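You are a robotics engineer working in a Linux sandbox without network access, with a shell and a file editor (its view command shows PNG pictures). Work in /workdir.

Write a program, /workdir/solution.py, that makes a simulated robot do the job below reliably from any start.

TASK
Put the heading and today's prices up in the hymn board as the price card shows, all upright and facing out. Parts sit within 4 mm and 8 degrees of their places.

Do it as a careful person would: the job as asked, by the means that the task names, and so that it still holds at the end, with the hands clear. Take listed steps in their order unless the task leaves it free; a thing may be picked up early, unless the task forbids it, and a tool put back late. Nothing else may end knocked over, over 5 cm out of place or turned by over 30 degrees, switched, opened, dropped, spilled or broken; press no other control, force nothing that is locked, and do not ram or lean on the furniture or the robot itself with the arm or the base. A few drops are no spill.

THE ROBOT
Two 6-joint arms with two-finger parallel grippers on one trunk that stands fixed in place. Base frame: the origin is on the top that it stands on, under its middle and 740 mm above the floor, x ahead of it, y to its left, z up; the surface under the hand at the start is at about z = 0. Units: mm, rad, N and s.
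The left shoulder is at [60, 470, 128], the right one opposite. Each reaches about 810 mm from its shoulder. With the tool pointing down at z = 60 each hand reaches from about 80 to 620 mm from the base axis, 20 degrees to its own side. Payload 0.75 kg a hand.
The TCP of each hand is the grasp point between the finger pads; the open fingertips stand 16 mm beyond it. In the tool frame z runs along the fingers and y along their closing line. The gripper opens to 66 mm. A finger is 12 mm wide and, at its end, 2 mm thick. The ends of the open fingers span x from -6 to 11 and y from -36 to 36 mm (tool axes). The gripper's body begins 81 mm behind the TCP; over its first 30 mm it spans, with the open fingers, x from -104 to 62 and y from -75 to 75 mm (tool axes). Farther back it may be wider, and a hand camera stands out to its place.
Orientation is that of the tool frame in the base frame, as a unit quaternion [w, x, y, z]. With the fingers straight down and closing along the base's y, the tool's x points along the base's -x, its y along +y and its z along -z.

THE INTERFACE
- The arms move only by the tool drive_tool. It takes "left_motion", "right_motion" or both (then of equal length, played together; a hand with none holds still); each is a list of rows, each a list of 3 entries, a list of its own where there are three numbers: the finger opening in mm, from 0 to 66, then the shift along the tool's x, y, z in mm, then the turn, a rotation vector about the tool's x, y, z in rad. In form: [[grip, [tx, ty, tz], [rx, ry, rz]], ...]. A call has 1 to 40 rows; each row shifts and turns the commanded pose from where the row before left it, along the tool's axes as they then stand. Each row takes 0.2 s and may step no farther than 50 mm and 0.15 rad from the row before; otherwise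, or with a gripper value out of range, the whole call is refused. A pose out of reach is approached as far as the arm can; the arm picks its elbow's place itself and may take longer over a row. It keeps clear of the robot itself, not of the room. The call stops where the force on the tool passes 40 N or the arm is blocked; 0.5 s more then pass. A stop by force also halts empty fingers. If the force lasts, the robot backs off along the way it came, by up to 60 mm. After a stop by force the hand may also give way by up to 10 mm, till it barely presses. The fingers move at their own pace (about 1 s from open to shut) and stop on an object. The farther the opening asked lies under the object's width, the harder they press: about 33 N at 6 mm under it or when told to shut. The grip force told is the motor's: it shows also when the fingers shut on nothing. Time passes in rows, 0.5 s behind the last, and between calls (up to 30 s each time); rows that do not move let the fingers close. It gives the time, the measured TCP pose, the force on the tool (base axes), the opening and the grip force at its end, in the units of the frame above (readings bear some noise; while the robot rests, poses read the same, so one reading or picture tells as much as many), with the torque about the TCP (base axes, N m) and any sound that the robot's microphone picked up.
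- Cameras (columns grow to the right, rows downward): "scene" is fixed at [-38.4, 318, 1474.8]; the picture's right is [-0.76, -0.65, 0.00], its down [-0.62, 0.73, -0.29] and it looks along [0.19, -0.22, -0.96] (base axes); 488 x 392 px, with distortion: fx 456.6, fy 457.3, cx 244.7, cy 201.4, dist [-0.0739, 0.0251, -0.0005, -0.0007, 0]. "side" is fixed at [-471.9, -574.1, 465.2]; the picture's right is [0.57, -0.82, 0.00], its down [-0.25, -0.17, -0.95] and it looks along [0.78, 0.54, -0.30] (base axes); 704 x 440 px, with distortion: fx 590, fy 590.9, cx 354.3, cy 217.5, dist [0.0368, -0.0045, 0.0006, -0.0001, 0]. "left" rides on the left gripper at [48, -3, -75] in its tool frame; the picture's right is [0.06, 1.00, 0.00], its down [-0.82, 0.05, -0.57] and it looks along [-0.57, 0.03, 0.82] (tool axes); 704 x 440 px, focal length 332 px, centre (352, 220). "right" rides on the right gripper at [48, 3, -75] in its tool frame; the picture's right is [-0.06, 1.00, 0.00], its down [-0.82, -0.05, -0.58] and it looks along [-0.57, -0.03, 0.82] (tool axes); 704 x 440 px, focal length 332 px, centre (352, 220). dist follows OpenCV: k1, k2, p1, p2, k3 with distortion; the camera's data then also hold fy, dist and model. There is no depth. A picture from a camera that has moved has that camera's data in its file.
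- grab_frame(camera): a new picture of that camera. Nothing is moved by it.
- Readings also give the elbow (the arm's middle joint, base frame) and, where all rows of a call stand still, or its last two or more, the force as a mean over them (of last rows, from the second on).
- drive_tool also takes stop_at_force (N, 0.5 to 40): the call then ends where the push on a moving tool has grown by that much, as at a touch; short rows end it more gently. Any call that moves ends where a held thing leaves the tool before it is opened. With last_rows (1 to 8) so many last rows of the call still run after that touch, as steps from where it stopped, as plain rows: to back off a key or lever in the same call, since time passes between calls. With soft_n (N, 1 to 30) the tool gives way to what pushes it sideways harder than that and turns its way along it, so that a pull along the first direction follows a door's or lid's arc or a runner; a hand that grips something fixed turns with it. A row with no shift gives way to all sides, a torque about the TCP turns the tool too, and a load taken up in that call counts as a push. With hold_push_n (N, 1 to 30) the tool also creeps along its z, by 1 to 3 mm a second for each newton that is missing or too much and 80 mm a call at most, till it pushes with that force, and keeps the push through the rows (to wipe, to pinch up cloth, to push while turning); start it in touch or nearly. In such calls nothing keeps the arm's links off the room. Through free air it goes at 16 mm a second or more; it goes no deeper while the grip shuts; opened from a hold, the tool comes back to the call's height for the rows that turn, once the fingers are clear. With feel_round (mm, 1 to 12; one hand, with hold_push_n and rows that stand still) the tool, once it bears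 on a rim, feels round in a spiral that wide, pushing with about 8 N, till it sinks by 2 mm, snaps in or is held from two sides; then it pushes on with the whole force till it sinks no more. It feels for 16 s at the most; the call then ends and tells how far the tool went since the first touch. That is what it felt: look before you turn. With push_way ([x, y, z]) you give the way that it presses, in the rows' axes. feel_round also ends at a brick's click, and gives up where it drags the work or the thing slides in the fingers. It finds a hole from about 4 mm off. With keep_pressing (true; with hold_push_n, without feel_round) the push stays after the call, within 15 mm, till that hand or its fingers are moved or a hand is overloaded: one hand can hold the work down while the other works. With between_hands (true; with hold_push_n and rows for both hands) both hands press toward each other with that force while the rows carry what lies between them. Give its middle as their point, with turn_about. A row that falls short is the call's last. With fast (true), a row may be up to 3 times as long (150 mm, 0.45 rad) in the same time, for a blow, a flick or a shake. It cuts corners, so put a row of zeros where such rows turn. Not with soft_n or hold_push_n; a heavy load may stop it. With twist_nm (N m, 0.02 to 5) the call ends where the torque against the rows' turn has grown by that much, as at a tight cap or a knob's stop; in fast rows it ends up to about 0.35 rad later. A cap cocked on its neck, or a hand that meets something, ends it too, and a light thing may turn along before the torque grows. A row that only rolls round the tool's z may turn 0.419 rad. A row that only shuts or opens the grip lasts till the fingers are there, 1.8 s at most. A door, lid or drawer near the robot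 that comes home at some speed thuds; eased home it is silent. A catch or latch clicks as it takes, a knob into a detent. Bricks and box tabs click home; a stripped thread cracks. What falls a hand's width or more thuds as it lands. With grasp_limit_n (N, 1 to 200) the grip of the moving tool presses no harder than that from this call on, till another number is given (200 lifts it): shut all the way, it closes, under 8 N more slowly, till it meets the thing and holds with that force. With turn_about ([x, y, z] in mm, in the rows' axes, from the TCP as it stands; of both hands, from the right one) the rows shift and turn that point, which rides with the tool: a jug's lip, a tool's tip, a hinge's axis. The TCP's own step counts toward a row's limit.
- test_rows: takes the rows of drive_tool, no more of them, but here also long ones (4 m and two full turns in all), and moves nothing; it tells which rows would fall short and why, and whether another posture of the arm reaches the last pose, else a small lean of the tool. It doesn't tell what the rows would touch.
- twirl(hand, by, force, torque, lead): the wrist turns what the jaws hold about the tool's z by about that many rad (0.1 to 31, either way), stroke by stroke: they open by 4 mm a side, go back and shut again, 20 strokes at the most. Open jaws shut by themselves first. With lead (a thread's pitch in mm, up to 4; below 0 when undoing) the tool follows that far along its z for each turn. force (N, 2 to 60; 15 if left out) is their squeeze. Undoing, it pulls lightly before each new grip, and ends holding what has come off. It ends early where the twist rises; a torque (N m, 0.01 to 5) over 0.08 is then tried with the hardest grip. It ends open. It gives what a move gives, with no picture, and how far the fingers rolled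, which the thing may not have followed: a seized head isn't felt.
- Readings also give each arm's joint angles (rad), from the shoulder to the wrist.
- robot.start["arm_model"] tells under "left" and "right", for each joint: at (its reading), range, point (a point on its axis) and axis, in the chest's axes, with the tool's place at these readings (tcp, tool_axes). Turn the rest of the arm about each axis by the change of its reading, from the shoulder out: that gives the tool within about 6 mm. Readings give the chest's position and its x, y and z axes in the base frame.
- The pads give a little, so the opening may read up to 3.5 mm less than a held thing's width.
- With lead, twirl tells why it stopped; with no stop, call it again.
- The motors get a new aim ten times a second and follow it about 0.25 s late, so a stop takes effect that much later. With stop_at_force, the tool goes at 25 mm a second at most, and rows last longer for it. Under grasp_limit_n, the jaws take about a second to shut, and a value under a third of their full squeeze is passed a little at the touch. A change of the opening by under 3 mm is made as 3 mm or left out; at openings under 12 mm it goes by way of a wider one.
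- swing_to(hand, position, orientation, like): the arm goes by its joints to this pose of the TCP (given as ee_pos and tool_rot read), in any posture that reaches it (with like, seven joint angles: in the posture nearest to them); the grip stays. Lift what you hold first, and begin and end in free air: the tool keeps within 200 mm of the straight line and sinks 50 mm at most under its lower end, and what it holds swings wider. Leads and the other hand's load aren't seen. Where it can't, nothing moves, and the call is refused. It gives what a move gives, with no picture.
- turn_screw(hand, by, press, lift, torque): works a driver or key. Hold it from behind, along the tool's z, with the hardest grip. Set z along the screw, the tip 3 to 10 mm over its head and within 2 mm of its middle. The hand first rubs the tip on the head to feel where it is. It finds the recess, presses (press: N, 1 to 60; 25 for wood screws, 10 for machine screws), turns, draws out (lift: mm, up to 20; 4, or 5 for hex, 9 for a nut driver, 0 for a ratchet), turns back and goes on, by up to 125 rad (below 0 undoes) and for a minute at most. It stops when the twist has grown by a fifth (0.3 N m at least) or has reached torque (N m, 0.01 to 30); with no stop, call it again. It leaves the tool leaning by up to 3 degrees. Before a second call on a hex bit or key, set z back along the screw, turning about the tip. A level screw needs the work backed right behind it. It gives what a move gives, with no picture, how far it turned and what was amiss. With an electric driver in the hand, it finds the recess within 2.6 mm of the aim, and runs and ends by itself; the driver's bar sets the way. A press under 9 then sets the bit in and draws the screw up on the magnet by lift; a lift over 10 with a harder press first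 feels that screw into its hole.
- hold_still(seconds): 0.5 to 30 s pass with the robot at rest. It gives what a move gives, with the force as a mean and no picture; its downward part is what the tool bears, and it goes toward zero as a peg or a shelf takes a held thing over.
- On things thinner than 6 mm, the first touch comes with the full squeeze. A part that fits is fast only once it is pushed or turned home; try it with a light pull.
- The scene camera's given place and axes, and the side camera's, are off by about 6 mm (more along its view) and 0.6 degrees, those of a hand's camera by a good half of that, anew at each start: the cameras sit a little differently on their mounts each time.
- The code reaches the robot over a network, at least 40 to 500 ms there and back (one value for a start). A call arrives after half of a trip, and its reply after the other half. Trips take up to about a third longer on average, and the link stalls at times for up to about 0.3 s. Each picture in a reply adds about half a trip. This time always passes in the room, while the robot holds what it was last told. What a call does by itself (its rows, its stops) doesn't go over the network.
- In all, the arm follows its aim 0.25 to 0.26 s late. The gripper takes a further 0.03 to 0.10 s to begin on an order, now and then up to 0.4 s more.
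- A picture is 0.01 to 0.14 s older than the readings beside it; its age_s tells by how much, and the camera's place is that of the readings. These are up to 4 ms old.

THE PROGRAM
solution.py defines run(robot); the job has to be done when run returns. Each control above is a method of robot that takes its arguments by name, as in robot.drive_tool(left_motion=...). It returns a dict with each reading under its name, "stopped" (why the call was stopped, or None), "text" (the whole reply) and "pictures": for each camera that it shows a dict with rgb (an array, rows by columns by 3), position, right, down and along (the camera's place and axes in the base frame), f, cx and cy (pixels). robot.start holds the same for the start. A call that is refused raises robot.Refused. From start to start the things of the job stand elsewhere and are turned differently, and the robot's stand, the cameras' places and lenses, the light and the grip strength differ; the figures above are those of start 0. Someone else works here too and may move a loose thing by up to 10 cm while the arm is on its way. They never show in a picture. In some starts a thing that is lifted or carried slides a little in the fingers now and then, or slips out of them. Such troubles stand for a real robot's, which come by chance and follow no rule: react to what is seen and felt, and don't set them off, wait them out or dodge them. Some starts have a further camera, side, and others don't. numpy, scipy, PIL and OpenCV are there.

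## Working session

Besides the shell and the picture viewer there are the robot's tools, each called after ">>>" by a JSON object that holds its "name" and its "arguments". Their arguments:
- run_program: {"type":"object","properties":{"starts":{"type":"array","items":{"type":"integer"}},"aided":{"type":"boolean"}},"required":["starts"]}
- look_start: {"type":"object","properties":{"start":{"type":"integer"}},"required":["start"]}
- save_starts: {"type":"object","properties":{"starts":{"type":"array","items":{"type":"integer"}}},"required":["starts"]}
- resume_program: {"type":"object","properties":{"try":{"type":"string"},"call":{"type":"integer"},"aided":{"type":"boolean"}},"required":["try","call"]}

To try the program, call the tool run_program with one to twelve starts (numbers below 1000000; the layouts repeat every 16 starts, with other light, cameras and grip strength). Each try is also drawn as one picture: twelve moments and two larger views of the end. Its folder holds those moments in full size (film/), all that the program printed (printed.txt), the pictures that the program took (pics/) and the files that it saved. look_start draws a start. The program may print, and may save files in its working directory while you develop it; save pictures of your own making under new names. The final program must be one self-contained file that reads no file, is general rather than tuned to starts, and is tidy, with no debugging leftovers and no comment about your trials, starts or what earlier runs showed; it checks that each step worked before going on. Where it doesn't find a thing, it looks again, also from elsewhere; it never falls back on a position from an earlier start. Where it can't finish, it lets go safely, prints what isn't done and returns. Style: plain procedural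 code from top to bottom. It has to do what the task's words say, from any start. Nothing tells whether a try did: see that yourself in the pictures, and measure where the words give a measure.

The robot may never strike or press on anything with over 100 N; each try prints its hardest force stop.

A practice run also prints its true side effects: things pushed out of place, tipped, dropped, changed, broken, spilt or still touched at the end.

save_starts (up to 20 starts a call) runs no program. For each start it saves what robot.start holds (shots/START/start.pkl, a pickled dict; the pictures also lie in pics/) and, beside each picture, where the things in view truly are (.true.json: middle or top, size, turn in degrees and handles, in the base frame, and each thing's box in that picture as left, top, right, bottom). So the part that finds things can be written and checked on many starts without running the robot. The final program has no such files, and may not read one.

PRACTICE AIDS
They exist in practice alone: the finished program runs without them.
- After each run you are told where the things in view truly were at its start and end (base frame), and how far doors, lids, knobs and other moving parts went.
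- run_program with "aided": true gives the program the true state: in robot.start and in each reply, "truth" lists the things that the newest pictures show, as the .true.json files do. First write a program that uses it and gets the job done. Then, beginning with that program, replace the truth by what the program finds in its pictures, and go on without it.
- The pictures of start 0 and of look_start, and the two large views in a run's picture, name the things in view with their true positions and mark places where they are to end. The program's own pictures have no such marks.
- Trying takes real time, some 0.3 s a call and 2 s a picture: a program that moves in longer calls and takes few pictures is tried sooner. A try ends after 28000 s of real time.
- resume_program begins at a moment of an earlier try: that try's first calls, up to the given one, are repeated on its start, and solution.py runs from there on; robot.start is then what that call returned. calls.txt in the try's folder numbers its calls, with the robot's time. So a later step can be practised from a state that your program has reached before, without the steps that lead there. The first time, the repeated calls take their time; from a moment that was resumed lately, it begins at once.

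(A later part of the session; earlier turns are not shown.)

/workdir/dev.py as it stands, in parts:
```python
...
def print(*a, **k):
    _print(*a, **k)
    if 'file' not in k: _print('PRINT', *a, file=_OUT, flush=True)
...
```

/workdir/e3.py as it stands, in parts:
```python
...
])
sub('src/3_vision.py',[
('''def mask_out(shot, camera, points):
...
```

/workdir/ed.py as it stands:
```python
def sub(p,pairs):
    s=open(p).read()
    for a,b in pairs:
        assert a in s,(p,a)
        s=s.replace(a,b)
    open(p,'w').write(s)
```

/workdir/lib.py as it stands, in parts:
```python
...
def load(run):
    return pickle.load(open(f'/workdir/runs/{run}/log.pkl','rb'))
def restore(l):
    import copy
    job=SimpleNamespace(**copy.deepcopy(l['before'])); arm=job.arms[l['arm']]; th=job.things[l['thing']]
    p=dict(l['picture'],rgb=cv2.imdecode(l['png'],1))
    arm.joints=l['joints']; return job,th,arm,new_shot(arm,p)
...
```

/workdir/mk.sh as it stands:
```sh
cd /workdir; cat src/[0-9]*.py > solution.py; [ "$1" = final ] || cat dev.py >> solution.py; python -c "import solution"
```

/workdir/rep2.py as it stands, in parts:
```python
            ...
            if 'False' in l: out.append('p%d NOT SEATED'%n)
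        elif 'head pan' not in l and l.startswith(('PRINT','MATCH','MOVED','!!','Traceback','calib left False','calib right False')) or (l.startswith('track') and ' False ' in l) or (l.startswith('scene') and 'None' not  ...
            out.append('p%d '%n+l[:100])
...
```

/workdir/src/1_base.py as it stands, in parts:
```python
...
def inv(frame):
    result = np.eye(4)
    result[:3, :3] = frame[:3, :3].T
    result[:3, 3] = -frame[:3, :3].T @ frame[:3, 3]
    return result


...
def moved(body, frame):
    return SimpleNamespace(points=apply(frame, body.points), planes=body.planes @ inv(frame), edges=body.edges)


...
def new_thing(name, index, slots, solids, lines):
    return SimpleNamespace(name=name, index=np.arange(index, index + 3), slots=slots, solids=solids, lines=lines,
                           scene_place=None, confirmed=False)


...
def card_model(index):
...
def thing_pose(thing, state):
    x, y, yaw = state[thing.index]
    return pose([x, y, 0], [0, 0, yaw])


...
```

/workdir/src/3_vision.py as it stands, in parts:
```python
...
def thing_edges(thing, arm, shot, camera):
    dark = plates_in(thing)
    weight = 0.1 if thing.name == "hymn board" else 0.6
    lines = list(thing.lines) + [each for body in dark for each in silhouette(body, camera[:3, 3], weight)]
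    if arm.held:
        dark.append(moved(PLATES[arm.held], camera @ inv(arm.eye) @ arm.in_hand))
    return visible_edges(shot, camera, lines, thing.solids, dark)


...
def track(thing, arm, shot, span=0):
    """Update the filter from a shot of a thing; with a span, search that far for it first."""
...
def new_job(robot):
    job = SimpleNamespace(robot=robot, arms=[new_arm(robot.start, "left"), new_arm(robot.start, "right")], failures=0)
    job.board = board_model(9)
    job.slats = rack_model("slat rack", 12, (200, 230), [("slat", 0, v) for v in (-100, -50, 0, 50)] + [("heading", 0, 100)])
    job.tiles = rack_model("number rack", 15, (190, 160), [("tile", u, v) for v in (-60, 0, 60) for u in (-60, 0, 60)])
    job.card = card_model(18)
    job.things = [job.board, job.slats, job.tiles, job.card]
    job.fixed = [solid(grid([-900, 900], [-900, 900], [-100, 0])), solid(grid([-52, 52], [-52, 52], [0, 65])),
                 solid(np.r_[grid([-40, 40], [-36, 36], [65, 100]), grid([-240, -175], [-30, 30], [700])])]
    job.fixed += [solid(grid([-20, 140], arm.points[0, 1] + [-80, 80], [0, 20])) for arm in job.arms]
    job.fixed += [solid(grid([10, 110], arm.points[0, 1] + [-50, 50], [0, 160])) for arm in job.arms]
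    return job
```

View /workdir/v/m.png

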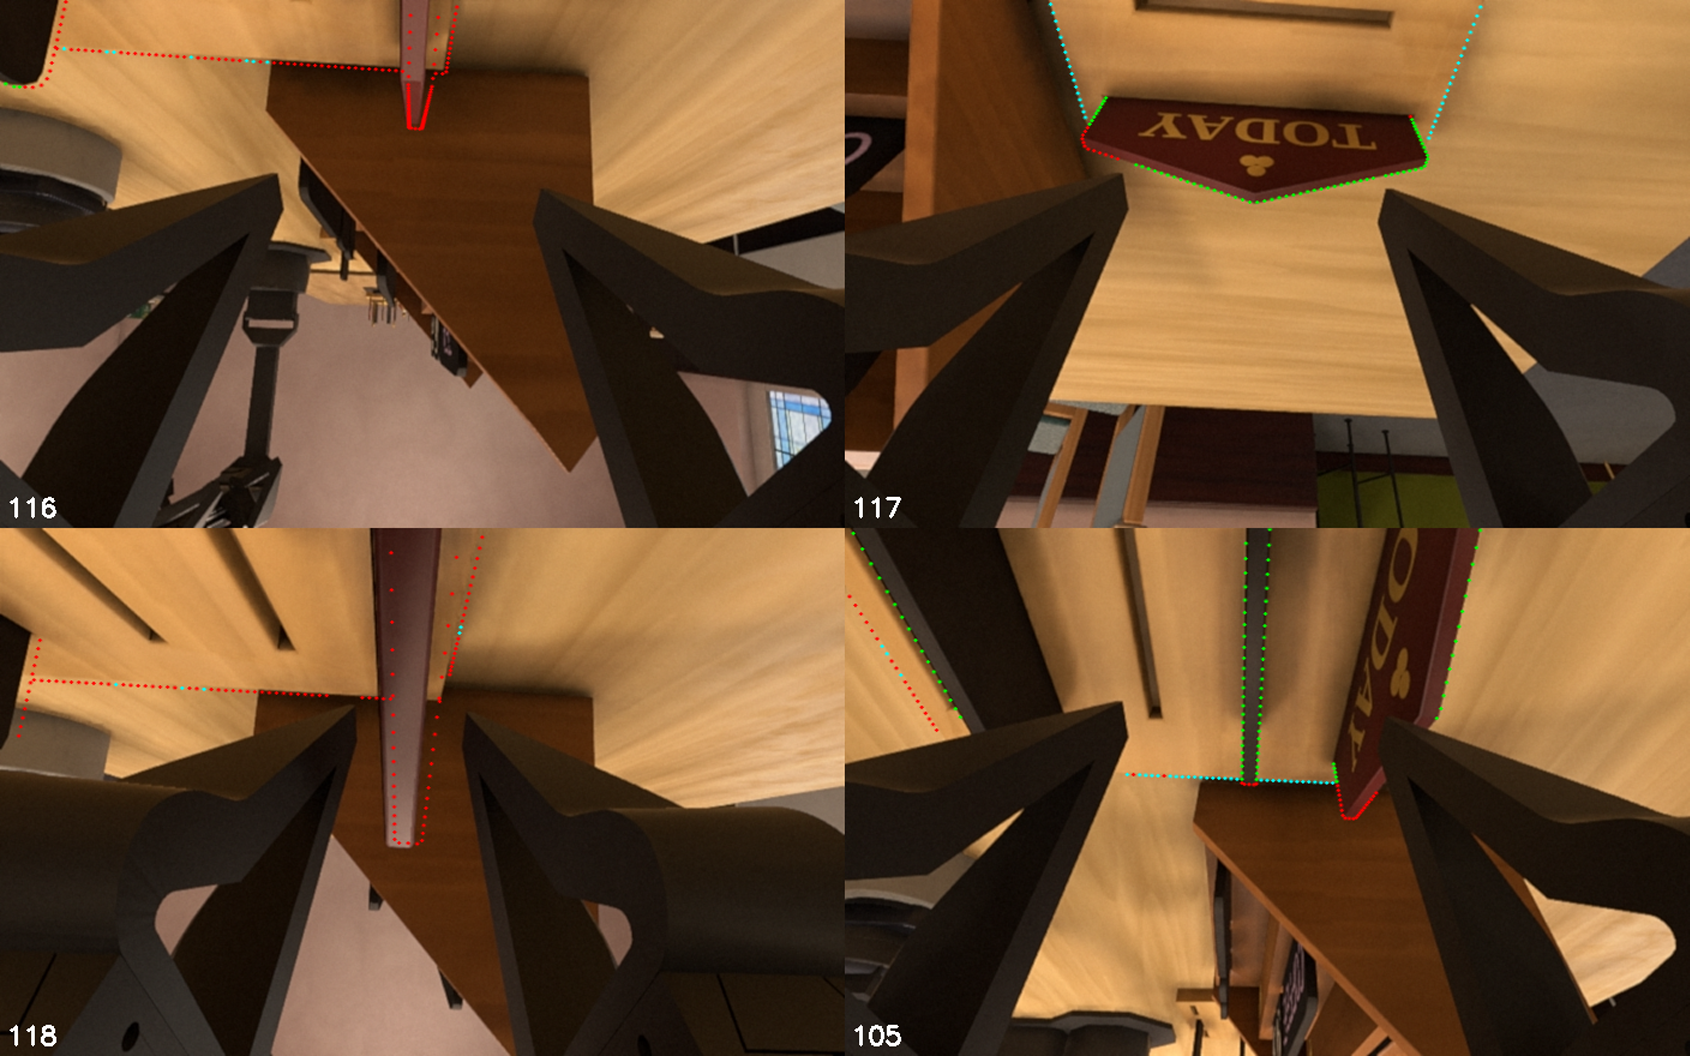

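```bash
cd /workdir && python - <<'E'
from ed import sub
sub('src/1_base.py',[
('scene_place=None, confirmed=False)','behind=None, scene_place=None, confirmed=False)'),
])
sub('src/3_vision.py',[
('''    if arm.held:
        dark.append(''','''    if thing.behind:
        shift = inv(thing_pose(thing, arm.state)) @ thing_pose(thing.behind, arm.state)
        dark += [moved(body, shift) for body in thing.behind.solids]
    if arm.held:
        dark.append('''),
('''    job.card = card_model(18)
''','''    job.slats.behind = job.tiles.behind = job.board
    job.card = card_model(18)
'''),
])
E
cat > t_rk.py <<'E'
from lib import *
import sys,lib
F=[]; inner=lib.fit_edges
def fe(*a):
    r=inner(*a); F.append(r); return r
lib.fit_edges=fe
rows=[]
for d in sorted(_g.glob('runs/020*')+_g.glob('runs/016*')+_g.glob('runs/014*')) if (_g:=__import__('glob')) else 0:
    L=load(d[5:])
    for k,l in enumerate(L):
        if l['thing'] in (1,2) and l['before']['things'][l['thing']].name in l['before']['arms'][l['arm']].seen:
            o=[]
            for use in (0,1):
                job,th,arm,shot=restore(l); th.behind=job.board if use else None; F.clear()
                ok=track(th,arm,shot); o+=[ok,F[0].share,F[0].count]
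            rows.append(o)
            if not(o[0] and o[3]): print(d[5:],k,'%s %.2f %d -> %s %.2f %d'%tuple(o))
r=np.array(rows,float); print(len(r),r.mean(0),np.percentile(r,3,axis=0))
E
python t_rk.py
```

```text
014_start20 116 False 0.60 102 -> True 0.90 102
014_start20 118 False 0.69 54 -> True 1.00 44
016_start19 116 False 0.61 112 -> True 0.93 112
016_start24 117 False 0.68 49 -> True 1.00 57
020_start26 116 False 0.36 80 -> True 0.89 80
020_start26 118 False 0.69 102 -> True 1.00 72
020_start27 117 True 0.89 58 -> False 0.97 25
474 [  0.99   0.96 165.2    1.     0.96 162.77] [ 1.    0.82 60.    1.    0.85 56.  ]
```

```bash
cd /workdir && sh mk.sh && sed -i "s/'PRINT','MATCH','MOVED'/'PRINT','MOVED'/; s/ or (l.startswith('scene') and 'None' not in l and num(l)\[-1\]>10)/ or (l.startswith('scene') and 'None' not in l and num(l)[-1]>30)/" rep2.py
```

```text
(no output)
```

>>> {"name": "run_program", "arguments": {"starts": [104,105,109,116,126,130,140,147,153,155,31,30], "aided": true}}

```text
start 104: the program ran to its end; ended at 830 s after 438 calls; force stops 0; side effects: none; picture: runs/021_start104/film.png
truly, at the start (base frame, mm): hymn board middle [309.0, -59.0, 111.0], turned -94.0 degrees; heading board middle [383.0, 269.0, 50.0], turned -89.0 degrees; tea slat middle [333.0, 269.0, 38.0], turned -89.0 degrees; number eight tile middle [333.0, -294.0, 38.0], turned -83.0 degrees; number zero tile middle [281.0, -361.0, 38.0], turned -83.0 degrees; coffee slat middle [183.0, 267.0, 38.0], turned -89.0 degrees; number nine tile middle [229.0, -428.0, 38.0], turned -83.0 degrees; number five tile middle [341.0, -353.0, 38.0], turned -83.0 degrees; doughnut slat middle [283.0, 268.0, 38.0], turned -89.0 degrees; number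 six tile middle [274.0, -301.0, 38.0], turned -83.0 degrees; number five tile middle [214.0, -308.0, 38.0], turned -83.0 degrees; number three tile middle [221.0, -368.0, 38.0], turned -83.0 degrees; number two tile middle [348.0, -413.0, 38.0], turned -83.0 degrees; number rack middle [281.0, -361.0, 9.0], turned -83.0 degrees; number seven tile middle [288.0, -420.0, 38.0], turned -83.0 degrees; cocoa slat middle [233.0, 267.0, 38.0], turned -89.0 degrees
truly, at the end (base frame, mm): hymn board middle [309.0, -59.0, 111.0], turned -94.0 degrees; heading board middle [384.0, -64.0, 212.0], turned -94.0 degrees; tea slat middle [339.0, 12.0, 148.0], turned -94.0 degrees; number eight tile middle [333.0, -85.0, 148.0], turned -93.0 degrees; number zero tile middle [330.0, -137.0, 148.0], turned -94.0 degrees; coffee slat middle [289.0, 15.0, 96.0], turned -94.0 degrees; number nine tile middle [283.0, -82.0, 96.0], turned -94.0 degrees; number five tile middle [230.0, -131.0, 44.0], turned -93.0 degrees; doughnut slat middle [239.0, 18.0, 44.0], turned -93.0 degrees; number six tile middle [233.0, -79.0, 44.0], turned -94.0 degrees; number five tile middle [279.0, -135.0, 96.0], turned -94.0 degrees; cocoa slat middle [233.0, 267.0, 38.0], turned -89.0 degrees; number three tile middle [220.0, -369.0, 38.0], turned -82.0 degrees; slat rack middle [283.0, 268.0, 9.0], turned -89.0 degrees; number rack middle [280.0, -361.0, 9.0], turned -82.0 degrees; number seven tile middle [288.0, -421.0, 38.0], turned -82.0 degrees
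The heading and all prices are up.

start 105: the program ran to its end; ended at 799 s after 441 calls; force stops 0; side effects: none; picture: runs/021_start105/film.png
truly, at the start (base frame, mm): hymn board middle [258.0, 55.0, 111.0], turned -94.0 degrees; heading board middle [402.0, 350.0, 50.0], turned -104.0 degrees; tea slat middle [354.0, 362.0, 38.0], turned -104.0 degrees; number eight tile middle [274.0, -203.0, 38.0], turned -102.0 degrees; number zero tile middle [203.0, -250.0, 38.0], turned -102.0 degrees; coffee slat middle [208.0, 400.0, 38.0], turned -104.0 degrees; number nine tile middle [132.0, -296.0, 38.0], turned -102.0 degrees; number five tile middle [262.0, -262.0, 38.0], turned -102.0 degrees; doughnut slat middle [305.0, 375.0, 38.0], turned -104.0 degrees; number six tile middle [216.0, -191.0, 38.0], turned -102.0 degrees; number five tile middle [157.0, -178.0, 38.0], turned -102.0 degrees; number two tile middle [249.0, -321.0, 38.0], turned -102.0 degrees; number rack middle [203.0, -250.0, 9.0], turned -102.0 degrees; number three tile middle [144.0, -237.0, 38.0], turned -102.0 degrees; number seven tile middle [191.0, -308.0, 38.0], turned -102.0 degrees; price card middle [546.0, -310.0, 133.0], turned -95.0 degrees
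truly, at the end (base frame, mm): hymn board middle [258.0, 55.0, 111.0], turned -94.0 degrees; heading board middle [333.0, 51.0, 212.0], turned -94.0 degrees; tea slat middle [287.0, 125.0, 148.0], turned -94.0 degrees; number eight tile middle [281.0, 29.0, 148.0], turned -94.0 degrees; number zero tile middle [278.0, -23.0, 148.0], turned -94.0 degrees; coffee slat middle [238.0, 129.0, 96.0], turned -94.0 degrees; number nine tile middle [232.0, 32.0, 96.0], turned -94.0 degrees; number five tile middle [228.0, -19.0, 96.0], turned -94.0 degrees; doughnut slat middle [188.0, 131.0, 44.0], turned -94.0 degrees; number six tile middle [181.0, 35.0, 44.0], turned -94.0 degrees; number five tile middle [178.0, -17.0, 44.0], turned -94.0 degrees; number three tile middle [142.0, -237.0, 38.0], turned -102.0 degrees; number seven tile middle [188.0, -309.0, 38.0], turned -102.0 degrees; number rack middle [201.0, -250.0, 9.0], turned -102.0 degrees; number two tile middle [247.0, -321.0, 38.0], turned -102.0 degrees; cocoa slat middle [256.0, 388.0, 38.0], turned -104.0 degrees
place: it found no way there; nothing moved
The heading and all prices are up.

start 109: the program ran to its end; ended at 661 s after 423 calls; force stops 0; side effects: none; picture: runs/021_start109/film.png
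truly, at the start (base frame, mm): hymn board middle [282.0, 50.0, 111.0], turned -95.0 degrees; heading board middle [433.0, 333.0, 50.0], turned -98.0 degrees; tea slat middle [384.0, 340.0, 38.0], turned -98.0 degrees; number eight tile middle [383.0, -210.0, 38.0], turned -83.0 degrees; number zero tile middle [331.0, -278.0, 38.0], turned -83.0 degrees; coffee slat middle [235.0, 361.0, 38.0], turned -98.0 degrees; number nine tile middle [279.0, -345.0, 38.0], turned -83.0 degrees; number five tile middle [390.0, -270.0, 38.0], turned -83.0 degrees; doughnut slat middle [334.0, 347.0, 38.0], turned -98.0 degrees; number six tile middle [323.0, -218.0, 38.0], turned -83.0 degrees; number five tile middle [264.0, -226.0, 38.0], turned -83.0 degrees; number three tile middle [271.0, -285.0, 38.0], turned -83.0 degrees; number rack middle [331.0, -278.0, 9.0], turned -83.0 degrees; number seven tile middle [339.0, -337.0, 38.0], turned -83.0 degrees; number two tile middle [398.0, -329.0, 38.0], turned -83.0 degrees; cocoa slat middle [285.0, 354.0, 38.0], turned -98.0 degrees
truly, at the end (base frame, mm): hymn board middle [282.0, 50.0, 111.0], turned -95.0 degrees; heading board middle [357.0, 44.0, 212.0], turned -95.0 degrees; tea slat middle [313.0, 120.0, 148.0], turned -95.0 degrees; number eight tile middle [305.0, 23.0, 148.0], turned -95.0 degrees; number zero tile middle [300.0, -28.0, 148.0], turned -95.0 degrees; coffee slat middle [263.0, 125.0, 96.0], turned -95.0 degrees; number nine tile middle [255.0, 28.0, 96.0], turned -95.0 degrees; number five tile middle [201.0, -19.0, 44.0], turned -95.0 degrees; doughnut slat middle [213.0, 128.0, 44.0], turned -95.0 degrees; number six tile middle [205.0, 33.0, 44.0], turned -95.0 degrees; number five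 tile middle [250.0, -23.0, 96.0], turned -95.0 degrees; number three tile middle [272.0, -285.0, 38.0], turned -83.0 degrees; cocoa slat middle [284.0, 354.0, 38.0], turned -98.0 degrees; number seven tile middle [339.0, -337.0, 38.0], turned -83.0 degrees; number rack middle [331.0, -278.0, 9.0], turned -83.0 degrees; slat rack middle [334.0, 347.0, 9.0], turned -98.0 degrees
The heading and all prices are up.

start 116: the program ran to its end; ended at 645 s after 428 calls; force stops 0; side effects: none; picture: runs/021_start116/film.png
truly, at the start (base frame, mm): hymn board middle [325.0, 55.0, 111.0], turned -86.0 degrees; heading board middle [382.0, 348.0, 50.0], turned -92.0 degrees; tea slat middle [332.0, 350.0, 38.0], turned -92.0 degrees; number eight tile middle [314.0, -237.0, 38.0], turned -115.0 degrees; number zero tile middle [234.0, -265.0, 38.0], turned -115.0 degrees; coffee slat middle [182.0, 355.0, 38.0], turned -92.0 degrees; number nine tile middle [154.0, -294.0, 38.0], turned -115.0 degrees; number five tile middle [288.0, -291.0, 38.0], turned -115.0 degrees; doughnut slat middle [282.0, 351.0, 38.0], turned -92.0 degrees; number six tile middle [260.0, -211.0, 38.0], turned -115.0 degrees; number five tile middle [206.0, -185.0, 38.0], turned -115.0 degrees; number three tile middle [180.0, -240.0, 38.0], turned -115.0 degrees; number rack middle [234.0, -265.0, 9.0], turned -115.0 degrees; number seven tile middle [208.0, -320.0, 38.0], turned -115.0 degrees; number two tile middle [263.0, -345.0, 38.0], turned -115.0 degrees; price card middle [577.0, -282.0, 133.0], turned -87.0 degrees
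truly, at the end (base frame, mm): hymn board middle [325.0, 55.0, 111.0], turned -86.0 degrees; heading board middle [399.0, 61.0, 212.0], turned -86.0 degrees; tea slat middle [344.0, 128.0, 148.0], turned -86.0 degrees; number eight tile middle [351.0, 32.0, 148.0], turned -86.0 degrees; number zero tile middle [355.0, -21.0, 148.0], turned -86.0 degrees; coffee slat middle [295.0, 124.0, 96.0], turned -86.0 degrees; number nine tile middle [302.0, 27.0, 96.0], turned -86.0 degrees; number five tile middle [306.0, -24.0, 96.0], turned -86.0 degrees; doughnut slat middle [245.0, 121.0, 44.0], turned -86.0 degrees; number six tile middle [252.0, 24.0, 44.0], turned -86.0 degrees; number five tile middle [256.0, -28.0, 44.0], turned -86.0 degrees; number three tile middle [182.0, -241.0, 38.0], turned -115.0 degrees; number seven tile middle [211.0, -321.0, 38.0], turned -115.0 degrees; cocoa slat middle [232.0, 353.0, 38.0], turned -92.0 degrees; number rack middle [236.0, -266.0, 9.0], turned -115.0 degrees; number two tile middle [266.0, -346.0, 38.0], turned -115.0 degrees
The heading and all prices are up.

start 126: the program ran to its end; ended at 659 s after 423 calls; force stops 0; side effects: none; picture: runs/021_start126/film.png
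truly, at the start (base frame, mm): hymn board middle [249.0, -3.0, 111.0], turned -92.0 degrees; heading board middle [373.0, 338.0, 50.0], turned -72.0 degrees; tea slat middle [325.0, 323.0, 38.0], turned -72.0 degrees; number eight tile middle [261.0, -229.0, 38.0], turned -56.0 degrees; number zero tile middle [244.0, -312.0, 38.0], turned -56.0 degrees; coffee slat middle [182.0, 277.0, 38.0], turned -72.0 degrees; number nine tile middle [228.0, -395.0, 38.0], turned -56.0 degrees; number five tile middle [294.0, -279.0, 38.0], turned -56.0 degrees; doughnut slat middle [278.0, 308.0, 38.0], turned -72.0 degrees; number six tile middle [211.0, -262.0, 38.0], turned -56.0 degrees; number five tile middle [161.0, -296.0, 38.0], turned -56.0 degrees; number two tile middle [328.0, -329.0, 38.0], turned -56.0 degrees; number seven tile middle [278.0, -362.0, 38.0], turned -56.0 degrees; number rack middle [244.0, -312.0, 9.0], turned -56.0 degrees; number three tile middle [195.0, -345.0, 38.0], turned -56.0 degrees; price card middle [592.0, -336.0, 133.0], turned -89.0 degrees
truly, at the end (base frame, mm): hymn board middle [249.0, -3.0, 111.0], turned -92.0 degrees; heading board middle [324.0, -5.0, 212.0], turned -92.0 degrees; tea slat middle [276.0, 68.0, 148.0], turned -91.0 degrees; number eight tile middle [274.0, -29.0, 148.0], turned -91.0 degrees; number zero tile middle [272.0, -80.0, 148.0], turned -92.0 degrees; coffee slat middle [226.0, 70.0, 96.0], turned -91.0 degrees; number nine tile middle [223.0, -28.0, 96.0], turned -92.0 degrees; number five tile middle [222.0, -79.0, 96.0], turned -92.0 degrees; doughnut slat middle [176.0, 71.0, 44.0], turned -91.0 degrees; number six tile middle [173.0, -25.0, 44.0], turned -92.0 degrees; number five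 tile middle [172.0, -78.0, 44.0], turned -92.0 degrees; number three tile middle [193.0, -346.0, 38.0], turned -56.0 degrees; cocoa slat middle [230.0, 292.0, 38.0], turned -72.0 degrees; number rack middle [243.0, -313.0, 9.0], turned -56.0 degrees; number seven tile middle [277.0, -363.0, 38.0], turned -56.0 degrees; slat rack middle [278.0, 308.0, 9.0], turned -72.0 degrees
The heading and all prices are up.

start 130: the program ran to its end; ended at 676 s after 433 calls; force stops 0; side effects: none; picture: runs/021_start130/film.png
truly, at the start (base frame, mm): hymn board middle [264.0, 45.0, 111.0], turned -91.0 degrees; heading board middle [525.0, 355.0, 50.0], turned -90.0 degrees; tea slat middle [475.0, 355.0, 38.0], turned -90.0 degrees; number eight tile middle [311.0, -179.0, 38.0], turned -67.0 degrees; number zero tile middle [279.0, -258.0, 38.0], turned -67.0 degrees; coffee slat middle [325.0, 355.0, 38.0], turned -90.0 degrees; number nine tile middle [248.0, -337.0, 38.0], turned -67.0 degrees; number five tile middle [335.0, -234.0, 38.0], turned -67.0 degrees; doughnut slat middle [425.0, 355.0, 38.0], turned -90.0 degrees; number six tile middle [256.0, -203.0, 38.0], turned -67.0 degrees; number five tile middle [201.0, -226.0, 38.0], turned -67.0 degrees; number two tile middle [358.0, -289.0, 38.0], turned -67.0 degrees; number rack middle [279.0, -258.0, 9.0], turned -67.0 degrees; number three tile middle [224.0, -281.0, 38.0], turned -67.0 degrees; number seven tile middle [303.0, -313.0, 38.0], turned -67.0 degrees; cocoa slat middle [375.0, 355.0, 38.0], turned -90.0 degrees
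truly, at the end (base frame, mm): hymn board middle [264.0, 45.0, 111.0], turned -91.0 degrees; heading board middle [338.0, 45.0, 212.0], turned -91.0 degrees; tea slat middle [290.0, 118.0, 148.0], turned -91.0 degrees; number eight tile middle [288.0, 20.0, 148.0], turned -91.0 degrees; number zero tile middle [287.0, -31.0, 148.0], turned -91.0 degrees; coffee slat middle [240.0, 117.0, 96.0], turned -91.0 degrees; number nine tile middle [238.0, 21.0, 96.0], turned -91.0 degrees; number five tile middle [238.0, -31.0, 96.0], turned -91.0 degrees; doughnut slat middle [189.0, 118.0, 44.0], turned -91.0 degrees; number six tile middle [188.0, 22.0, 44.0], turned -91.0 degrees; number five tile middle [188.0, -31.0, 44.0], turned -91.0 degrees; number three tile middle [222.0, -283.0, 38.0], turned -67.0 degrees; number rack middle [277.0, -259.0, 9.0], turned -67.0 degrees; number seven tile middle [301.0, -314.0, 38.0], turned -67.0 degrees; number two tile middle [356.0, -290.0, 38.0], turned -67.0 degrees
The heading and all prices are up.

start 140: the program ran to its end; ended at 761 s after 437 calls; force stops 0; side effects: none; picture: runs/021_start140/film.png
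truly, at the start (base frame, mm): hymn board middle [282.0, -44.0, 111.0], turned -84.0 degrees; heading board middle [435.0, 251.0, 50.0], turned -110.0 degrees; tea slat middle [389.0, 268.0, 38.0], turned -110.0 degrees; number eight tile middle [358.0, -295.0, 38.0], turned -73.0 degrees; number zero tile middle [318.0, -370.0, 38.0], turned -73.0 degrees; coffee slat middle [248.0, 320.0, 38.0], turned -110.0 degrees; number nine tile middle [279.0, -445.0, 38.0], turned -73.0 degrees; number five tile middle [376.0, -352.0, 38.0], turned -73.0 degrees; doughnut slat middle [342.0, 286.0, 38.0], turned -110.0 degrees; number six tile middle [301.0, -312.0, 38.0], turned -73.0 degrees; number five tile middle [243.0, -330.0, 38.0], turned -73.0 degrees; number three tile middle [261.0, -387.0, 38.0], turned -73.0 degrees; number two tile middle [393.0, -410.0, 38.0], turned -73.0 degrees; number rack middle [318.0, -370.0, 9.0], turned -73.0 degrees; number seven tile middle [336.0, -427.0, 38.0], turned -73.0 degrees; price card middle [595.0, -409.0, 133.0], turned -97.0 degrees
truly, at the end (base frame, mm): hymn board middle [282.0, -44.0, 111.0], turned -84.0 degrees; heading board middle [356.0, -36.0, 212.0], turned -84.0 degrees; tea slat middle [299.0, 29.0, 148.0], turned -84.0 degrees; number eight tile middle [310.0, -67.0, 148.0], turned -84.0 degrees; number zero tile middle [316.0, -117.0, 148.0], turned -84.0 degrees; coffee slat middle [249.0, 25.0, 96.0], turned -84.0 degrees; number nine tile middle [261.0, -73.0, 96.0], turned -83.0 degrees; number five tile middle [266.0, -124.0, 96.0], turned -83.0 degrees; doughnut slat middle [200.0, 18.0, 44.0], turned -84.0 degrees; number six tile middle [210.0, -78.0, 44.0], turned -84.0 degrees;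 number five tile middle [216.0, -130.0, 44.0], turned -83.0 degrees; number three tile middle [260.0, -388.0, 38.0], turned -73.0 degrees; cocoa slat middle [295.0, 303.0, 38.0], turned -110.0 degrees; number rack middle [317.0, -370.0, 9.0], turned -73.0 degrees; slat rack middle [342.0, 286.0, 9.0], turned -110.0 degrees; number seven tile middle [335.0, -427.0, 38.0], turned -72.0 degrees
The heading and all prices are up.

start 147: the program ran to its end; ended at 16 s after 6 calls; force stops 0; side effects: none; picture: runs/021_start147/film.png
truly, at the start (base frame, mm): hymn board middle [338.0, 60.0, 111.0], turned -88.0 degrees; heading board middle [403.0, 340.0, 50.0], turned -107.0 degrees; tea slat middle [355.0, 355.0, 38.0], turned -107.0 degrees; number eight tile middle [329.0, -175.0, 38.0], turned -68.0 degrees; number zero tile middle [295.0, -252.0, 38.0], turned -68.0 degrees; coffee slat middle [212.0, 399.0, 38.0], turned -107.0 degrees; number nine tile middle [261.0, -330.0, 38.0], turned -68.0 degrees; number five tile middle [351.0, -230.0, 38.0], turned -68.0 degrees; doughnut slat middle [307.0, 370.0, 38.0], turned -107.0 degrees; number six tile middle [273.0, -197.0, 38.0], turned -68.0 degrees; number five tile middle [217.0, -219.0, 38.0], turned -68.0 degrees; number three tile middle [239.0, -274.0, 38.0], turned -68.0 degrees; cocoa slat middle [259.0, 385.0, 38.0], turned -107.0 degrees; number rack middle [295.0, -252.0, 9.0], turned -68.0 degrees; slat rack middle [307.0, 370.0, 9.0], turned -107.0 degrees; number two tile middle [373.0, -286.0, 38.0], turned -68.0 degrees
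truly, at the end (base frame, mm): hymn board middle [338.0, 60.0, 111.0], turned -88.0 degrees; heading board middle [403.0, 340.0, 50.0], turned -107.0 degrees; tea slat middle [355.0, 355.0, 38.0], turned -107.0 degrees; number eight tile middle [329.0, -175.0, 38.0], turned -68.0 degrees; number zero tile middle [295.0, -252.0, 38.0], turned -68.0 degrees; coffee slat middle [212.0, 399.0, 38.0], turned -107.0 degrees; number nine tile middle [261.0, -330.0, 38.0], turned -68.0 degrees; number five tile middle [351.0, -230.0, 38.0], turned -68.0 degrees; doughnut slat middle [307.0, 370.0, 38.0], turned -107.0 degrees; number six tile middle [273.0, -197.0, 38.0], turned -68.0 degrees; number five tile middle [217.0, -219.0, 38.0], turned -68.0 degrees; number three tile middle [239.0, -274.0, 38.0], turned -68.0 degrees; cocoa slat middle [259.0, 385.0, 38.0], turned -107.0 degrees; number rack middle [295.0, -252.0, 9.0], turned -68.0 degrees; number seven tile middle [317.0, -308.0, 38.0], turned -68.0 degrees; slat rack middle [307.0, 370.0, 9.0], turned -107.0 degrees
it found no way there; nothing moved
Not done: the bottom row's slat, the bottom row's first digit, the bottom row's second digit, the middle row's slat, the middle row's first digit, the middle row's second digit, the top row's slat, the top row's first digit, the top row's second digit, the heading

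start 153: the program ran to its end; ended at 865 s after 451 calls; force stops 0; side effects: none; picture: runs/021_start153/film.png
truly, at the start (base frame, mm): hymn board middle [258.0, 55.0, 111.0], turned -94.0 degrees; heading board middle [402.0, 350.0, 50.0], turned -104.0 degrees; tea slat middle [354.0, 362.0, 38.0], turned -104.0 degrees; number eight tile middle [274.0, -203.0, 38.0], turned -102.0 degrees; number zero tile middle [203.0, -250.0, 38.0], turned -102.0 degrees; coffee slat middle [208.0, 400.0, 38.0], turned -104.0 degrees; number nine tile middle [132.0, -296.0, 38.0], turned -102.0 degrees; number five tile middle [262.0, -262.0, 38.0], turned -102.0 degrees; doughnut slat middle [305.0, 375.0, 38.0], turned -104.0 degrees; number six tile middle [216.0, -191.0, 38.0], turned -102.0 degrees; number five tile middle [157.0, -178.0, 38.0], turned -102.0 degrees; number three tile middle [144.0, -237.0, 38.0], turned -102.0 degrees; number rack middle [203.0, -250.0, 9.0], turned -102.0 degrees; cocoa slat middle [257.0, 387.0, 38.0], turned -104.0 degrees; number two tile middle [249.0, -321.0, 38.0], turned -102.0 degrees; number seven tile middle [191.0, -308.0, 38.0], turned -102.0 degrees
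truly, at the end (base frame, mm): hymn board middle [258.0, 55.0, 111.0], turned -94.0 degrees; heading board middle [332.0, 51.0, 212.0], turned -94.0 degrees; tea slat middle [287.0, 125.0, 148.0], turned -94.0 degrees; number eight tile middle [281.0, 29.0, 148.0], turned -94.0 degrees; number zero tile middle [278.0, -23.0, 148.0], turned -93.0 degrees; coffee slat middle [238.0, 128.0, 96.0], turned -94.0 degrees; number nine tile middle [232.0, 32.0, 96.0], turned -93.0 degrees; number five tile middle [228.0, -20.0, 96.0], turned -94.0 degrees; doughnut slat middle [187.0, 131.0, 44.0], turned -94.0 degrees; number six tile middle [181.0, 35.0, 44.0], turned -94.0 degrees; number five tile middle [178.0, -17.0, 44.0], turned -94.0 degrees; number three tile middle [143.0, -237.0, 38.0], turned -102.0 degrees; number seven tile middle [189.0, -308.0, 38.0], turned -102.0 degrees; number rack middle [202.0, -249.0, 9.0], turned -102.0 degrees; number two tile middle [248.0, -320.0, 38.0], turned -102.0 degrees; cocoa slat middle [256.0, 387.0, 38.0], turned -104.0 degrees
place: it found no way there; nothing moved
The heading and all prices are up.

start 155: the program ran to its end; ended at 818 s after 482 calls; force stops 0; side effects: none; picture: runs/021_start155/film.png
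truly, at the start (base frame, mm): hymn board middle [330.0, 52.0, 111.0], turned -81.0 degrees; heading board middle [411.0, 352.0, 50.0], turned -103.0 degrees; tea slat middle [362.0, 363.0, 38.0], turned -103.0 degrees; number eight tile middle [241.0, -188.0, 38.0], turned -80.0 degrees; number zero tile middle [192.0, -257.0, 38.0], turned -80.0 degrees; coffee slat middle [216.0, 397.0, 38.0], turned -103.0 degrees; number nine tile middle [143.0, -326.0, 38.0], turned -80.0 degrees; number five tile middle [251.0, -247.0, 38.0], turned -80.0 degrees; doughnut slat middle [313.0, 374.0, 38.0], turned -103.0 degrees; number six tile middle [182.0, -198.0, 38.0], turned -80.0 degrees; number five tile middle [123.0, -208.0, 38.0], turned -80.0 degrees; number two tile middle [261.0, -306.0, 38.0], turned -80.0 degrees; number rack middle [192.0, -257.0, 9.0], turned -80.0 degrees; number seven tile middle [202.0, -316.0, 38.0], turned -80.0 degrees; cocoa slat middle [264.0, 386.0, 38.0], turned -103.0 degrees; number three tile middle [133.0, -267.0, 38.0], turned -80.0 degrees
truly, at the end (base frame, mm): hymn board middle [330.0, 52.0, 111.0], turned -81.0 degrees; heading board middle [445.0, 322.0, 14.0], turned -120.0 degrees; tea slat middle [343.0, 127.0, 148.0], turned -82.0 degrees; number eight tile middle [358.0, 31.0, 148.0], turned -81.0 degrees; number zero tile middle [366.0, -21.0, 148.0], turned -82.0 degrees; coffee slat middle [294.0, 119.0, 96.0], turned -82.0 degrees; number nine tile middle [309.0, 23.0, 96.0], turned -81.0 degrees; number five tile middle [316.0, -29.0, 96.0], turned -82.0 degrees; doughnut slat middle [244.0, 111.0, 44.0], turned -82.0 degrees; number six tile middle [259.0, 16.0, 44.0], turned -81.0 degrees; number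 five tile middle [267.0, -36.0, 44.0], turned -81.0 degrees; number three tile middle [133.0, -267.0, 38.0], turned -81.0 degrees; number seven tile middle [202.0, -317.0, 38.0], turned -81.0 degrees; number rack middle [192.0, -257.0, 9.0], turned -81.0 degrees; number two tile middle [261.0, -307.0, 38.0], turned -81.0 degrees; cocoa slat middle [264.0, 386.0, 38.0], turned -103.0 degrees
it slipped out of the fingers
outer: the slat rack isn't where it was
outer: the slat rack isn't where it was
outer: the slat rack isn't where it was
outer: the slat rack isn't where it was
outer failed again and again
Not done: the heading

start 31: the program ran to its end; ended at 655 s after 427 calls; force stops 0; side effects: none; picture: runs/021_start31/film.png
truly, at the start (base frame, mm): hymn board middle [297.0, 59.0, 111.0], turned -85.0 degrees; heading board middle [451.0, 396.0, 50.0], turned -81.0 degrees; tea slat middle [401.0, 388.0, 38.0], turned -81.0 degrees; number eight tile middle [387.0, -207.0, 38.0], turned -82.0 degrees; number zero tile middle [336.0, -275.0, 38.0], turned -82.0 degrees; coffee slat middle [253.0, 364.0, 38.0], turned -81.0 degrees; number nine tile middle [284.0, -342.0, 38.0], turned -82.0 degrees; number five tile middle [395.0, -267.0, 38.0], turned -82.0 degrees; doughnut slat middle [352.0, 380.0, 38.0], turned -81.0 degrees; number six tile middle [328.0, -215.0, 38.0], turned -82.0 degrees; number five tile middle [268.0, -224.0, 38.0], turned -82.0 degrees; number three tile middle [276.0, -283.0, 38.0], turned -82.0 degrees; number rack middle [336.0, -275.0, 9.0], turned -82.0 degrees; number seven tile middle [344.0, -334.0, 38.0], turned -82.0 degrees; number two tile middle [403.0, -326.0, 38.0], turned -82.0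 degrees; cocoa slat middle [303.0, 372.0, 38.0], turned -81.0 degrees
truly, at the end (base frame, mm): hymn board middle [297.0, 59.0, 111.0], turned -85.0 degrees; heading board middle [372.0, 65.0, 212.0], turned -85.0 degrees; tea slat middle [315.0, 133.0, 148.0], turned -85.0 degrees; number eight tile middle [325.0, 37.0, 148.0], turned -85.0 degrees; number zero tile middle [329.0, -15.0, 148.0], turned -85.0 degrees; coffee slat middle [266.0, 129.0, 96.0], turned -85.0 degrees; number nine tile middle [275.0, 31.0, 96.0], turned -85.0 degrees; number five tile middle [280.0, -20.0, 96.0], turned -85.0 degrees; doughnut slat middle [216.0, 124.0, 44.0], turned -85.0 degrees; number six tile middle [225.0, 27.0, 44.0], turned -85.0 degrees; number five tile middle [230.0, -24.0, 44.0], turned -85.0 degrees; number three tile middle [275.0, -284.0, 38.0], turned -82.0 degrees; cocoa slat middle [302.0, 372.0, 38.0], turned -81.0 degrees; number seven tile middle [343.0, -334.0, 38.0], turned -82.0 degrees; number rack middle [335.0, -275.0, 9.0], turned -82.0 degrees
The heading and all prices are up.

start 30: the program ran to its end; ended at 689 s after 422 calls; force stops 0; side effects: none; picture: runs/021_start30/film.png
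truly, at the start (base frame, mm): hymn board middle [249.0, -3.0, 111.0], turned -92.0 degrees; heading board middle [373.0, 338.0, 50.0], turned -72.0 degrees; tea slat middle [325.0, 323.0, 38.0], turned -72.0 degrees; number eight tile middle [261.0, -229.0, 38.0], turned -56.0 degrees; number zero tile middle [244.0, -312.0, 38.0], turned -56.0 degrees; coffee slat middle [182.0, 277.0, 38.0], turned -72.0 degrees; number nine tile middle [228.0, -395.0, 38.0], turned -56.0 degrees; number five tile middle [294.0, -279.0, 38.0], turned -56.0 degrees; doughnut slat middle [278.0, 308.0, 38.0], turned -72.0 degrees; number six tile middle [211.0, -262.0, 38.0], turned -56.0 degrees; number five tile middle [161.0, -296.0, 38.0], turned -56.0 degrees; number two tile middle [328.0, -329.0, 38.0], turned -56.0 degrees; number seven tile middle [278.0, -362.0, 38.0], turned -56.0 degrees; number rack middle [244.0, -312.0, 9.0], turned -56.0 degrees; number three tile middle [195.0, -345.0, 38.0], turned -56.0 degrees; cocoa slat middle [230.0, 293.0, 38.0], turned -72.0 degrees
truly, at the end (base frame, mm): hymn board middle [249.0, -3.0, 111.0], turned -92.0 degrees; heading board middle [324.0, -5.0, 212.0], turned -92.0 degrees; tea slat middle [275.0, 68.0, 148.0], turned -92.0 degrees; number eight tile middle [273.0, -29.0, 148.0], turned -91.0 degrees; number zero tile middle [272.0, -81.0, 148.0], turned -91.0 degrees; coffee slat middle [226.0, 70.0, 96.0], turned -92.0 degrees; number nine tile middle [223.0, -27.0, 96.0], turned -91.0 degrees; number five tile middle [172.0, -78.0, 44.0], turned -91.0 degrees; doughnut slat middle [176.0, 70.0, 44.0], turned -92.0 degrees; number six tile middle [173.0, -26.0, 44.0], turned -91.0 degrees; number five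 tile middle [222.0, -80.0, 96.0], turned -91.0 degrees; number three tile middle [193.0, -347.0, 38.0], turned -56.0 degrees; cocoa slat middle [230.0, 293.0, 38.0], turned -72.0 degrees; number rack middle [243.0, -314.0, 9.0], turned -56.0 degrees; number seven tile middle [276.0, -363.0, 38.0], turned -56.0 degrees; slat rack middle [278.0, 308.0, 9.0], turned -72.0 degrees
The heading and all prices are up.
```

```bash
cd /workdir && python rep2.py $(ls runs | tail -1 | cut -c1-3)
```

```text
## 021_start104 10 slides [] Cv 0.8 Cz -10..-3 F11
## 021_start105 10 slides [] Cv 1.1 Cz -7..-5 F13
    p7 PRINT place: it found no way there; nothing moved
    p7 #96 True 0.79 n245 e[ 0.7 -0.1  0.2]
## 021_start109 10 slides [] Cv 0.7 Cz -8..-5 F12
## 021_start116 10 slides [] Cv 1.6 Cz -7..-1 F11
    p1 ins1 C[-6.   0.2 -1.1] D[ -0.2 -11.1 -10.7   5.5]
## 021_start126 10 slides [] Cv 0.9 Cz -7..-5 F11
## 021_start130 10 slides [] Cv 0.6 Cz -7..-5 F10
## 021_start140 10 slides [] Cv 0.8 Cz -9..-5 F11
## 021_start147 0 slides [] 
    p0 PRINT it found no way there; nothing moved
    p0 PRINT Not done: the bottom row's slat, the bottom row's first digit, the bottom row's second digit, 
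## 021_start153 10 slides [] Cv 0.8 Cz -7..-6 F12
    p7 PRINT place: it found no way there; nothing moved
## 021_start155 10 slides ['-0,-3,0°', '-0,-7,-0°', '3,-22,6°', '2,-4,1°', '-17,-15,-1°'] Cv 0.6 Cz -8..-3 F9
    p10 !! drive_tool 410 stopped in row 6 (left hand): the held thing left the tool; the commanded pose is 
    p10 PRINT it slipped out of the fingers
    p10 #121 False 0.31 n44 e[0. 0. 0.]
    p10 #123 False 0.31 n45 e[0. 0. 0.]
    p10 PRINT look_into hymn board None
    p10 track#125 left slat rack 0 False share 0.00 n 0 sur 0.0 at [ -3.6  41.2 154.1] jump [0. 0. 0.] [0. 0
    p10 track#126 left slat rack 20 False share 0.00 n 0 sur 0.0 at [ -3.6  41.2 154.1] jump [0. 0. 0.] [0. 
    p10 PRINT outer: the slat rack isn't where it was
    p10 track#127 left slat rack 60 False share 0.56 n 80 sur 1.4 at [-46.5 -23.5 154. ] jump [0. 0. 0.] [0.
    p10 PRINT outer: the slat rack isn't where it was
    p10 track#128 left slat rack 60 False share 0.67 n 131 sur 1.5 at [-42.7 -22.5 196.7] jump [0. 0. 0.] [0
    p10 PRINT outer: the slat rack isn't where it was
## 021_start30 10 slides ['-0,-6,-1°', '-0,-4,-0°', '-3,-7,2°', '-0,-11,2°'] Cv 1.1 Cz -7..-6 F11
## 021_start31 10 slides [] Cv 0.7 Cz -8..-4 F11
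```

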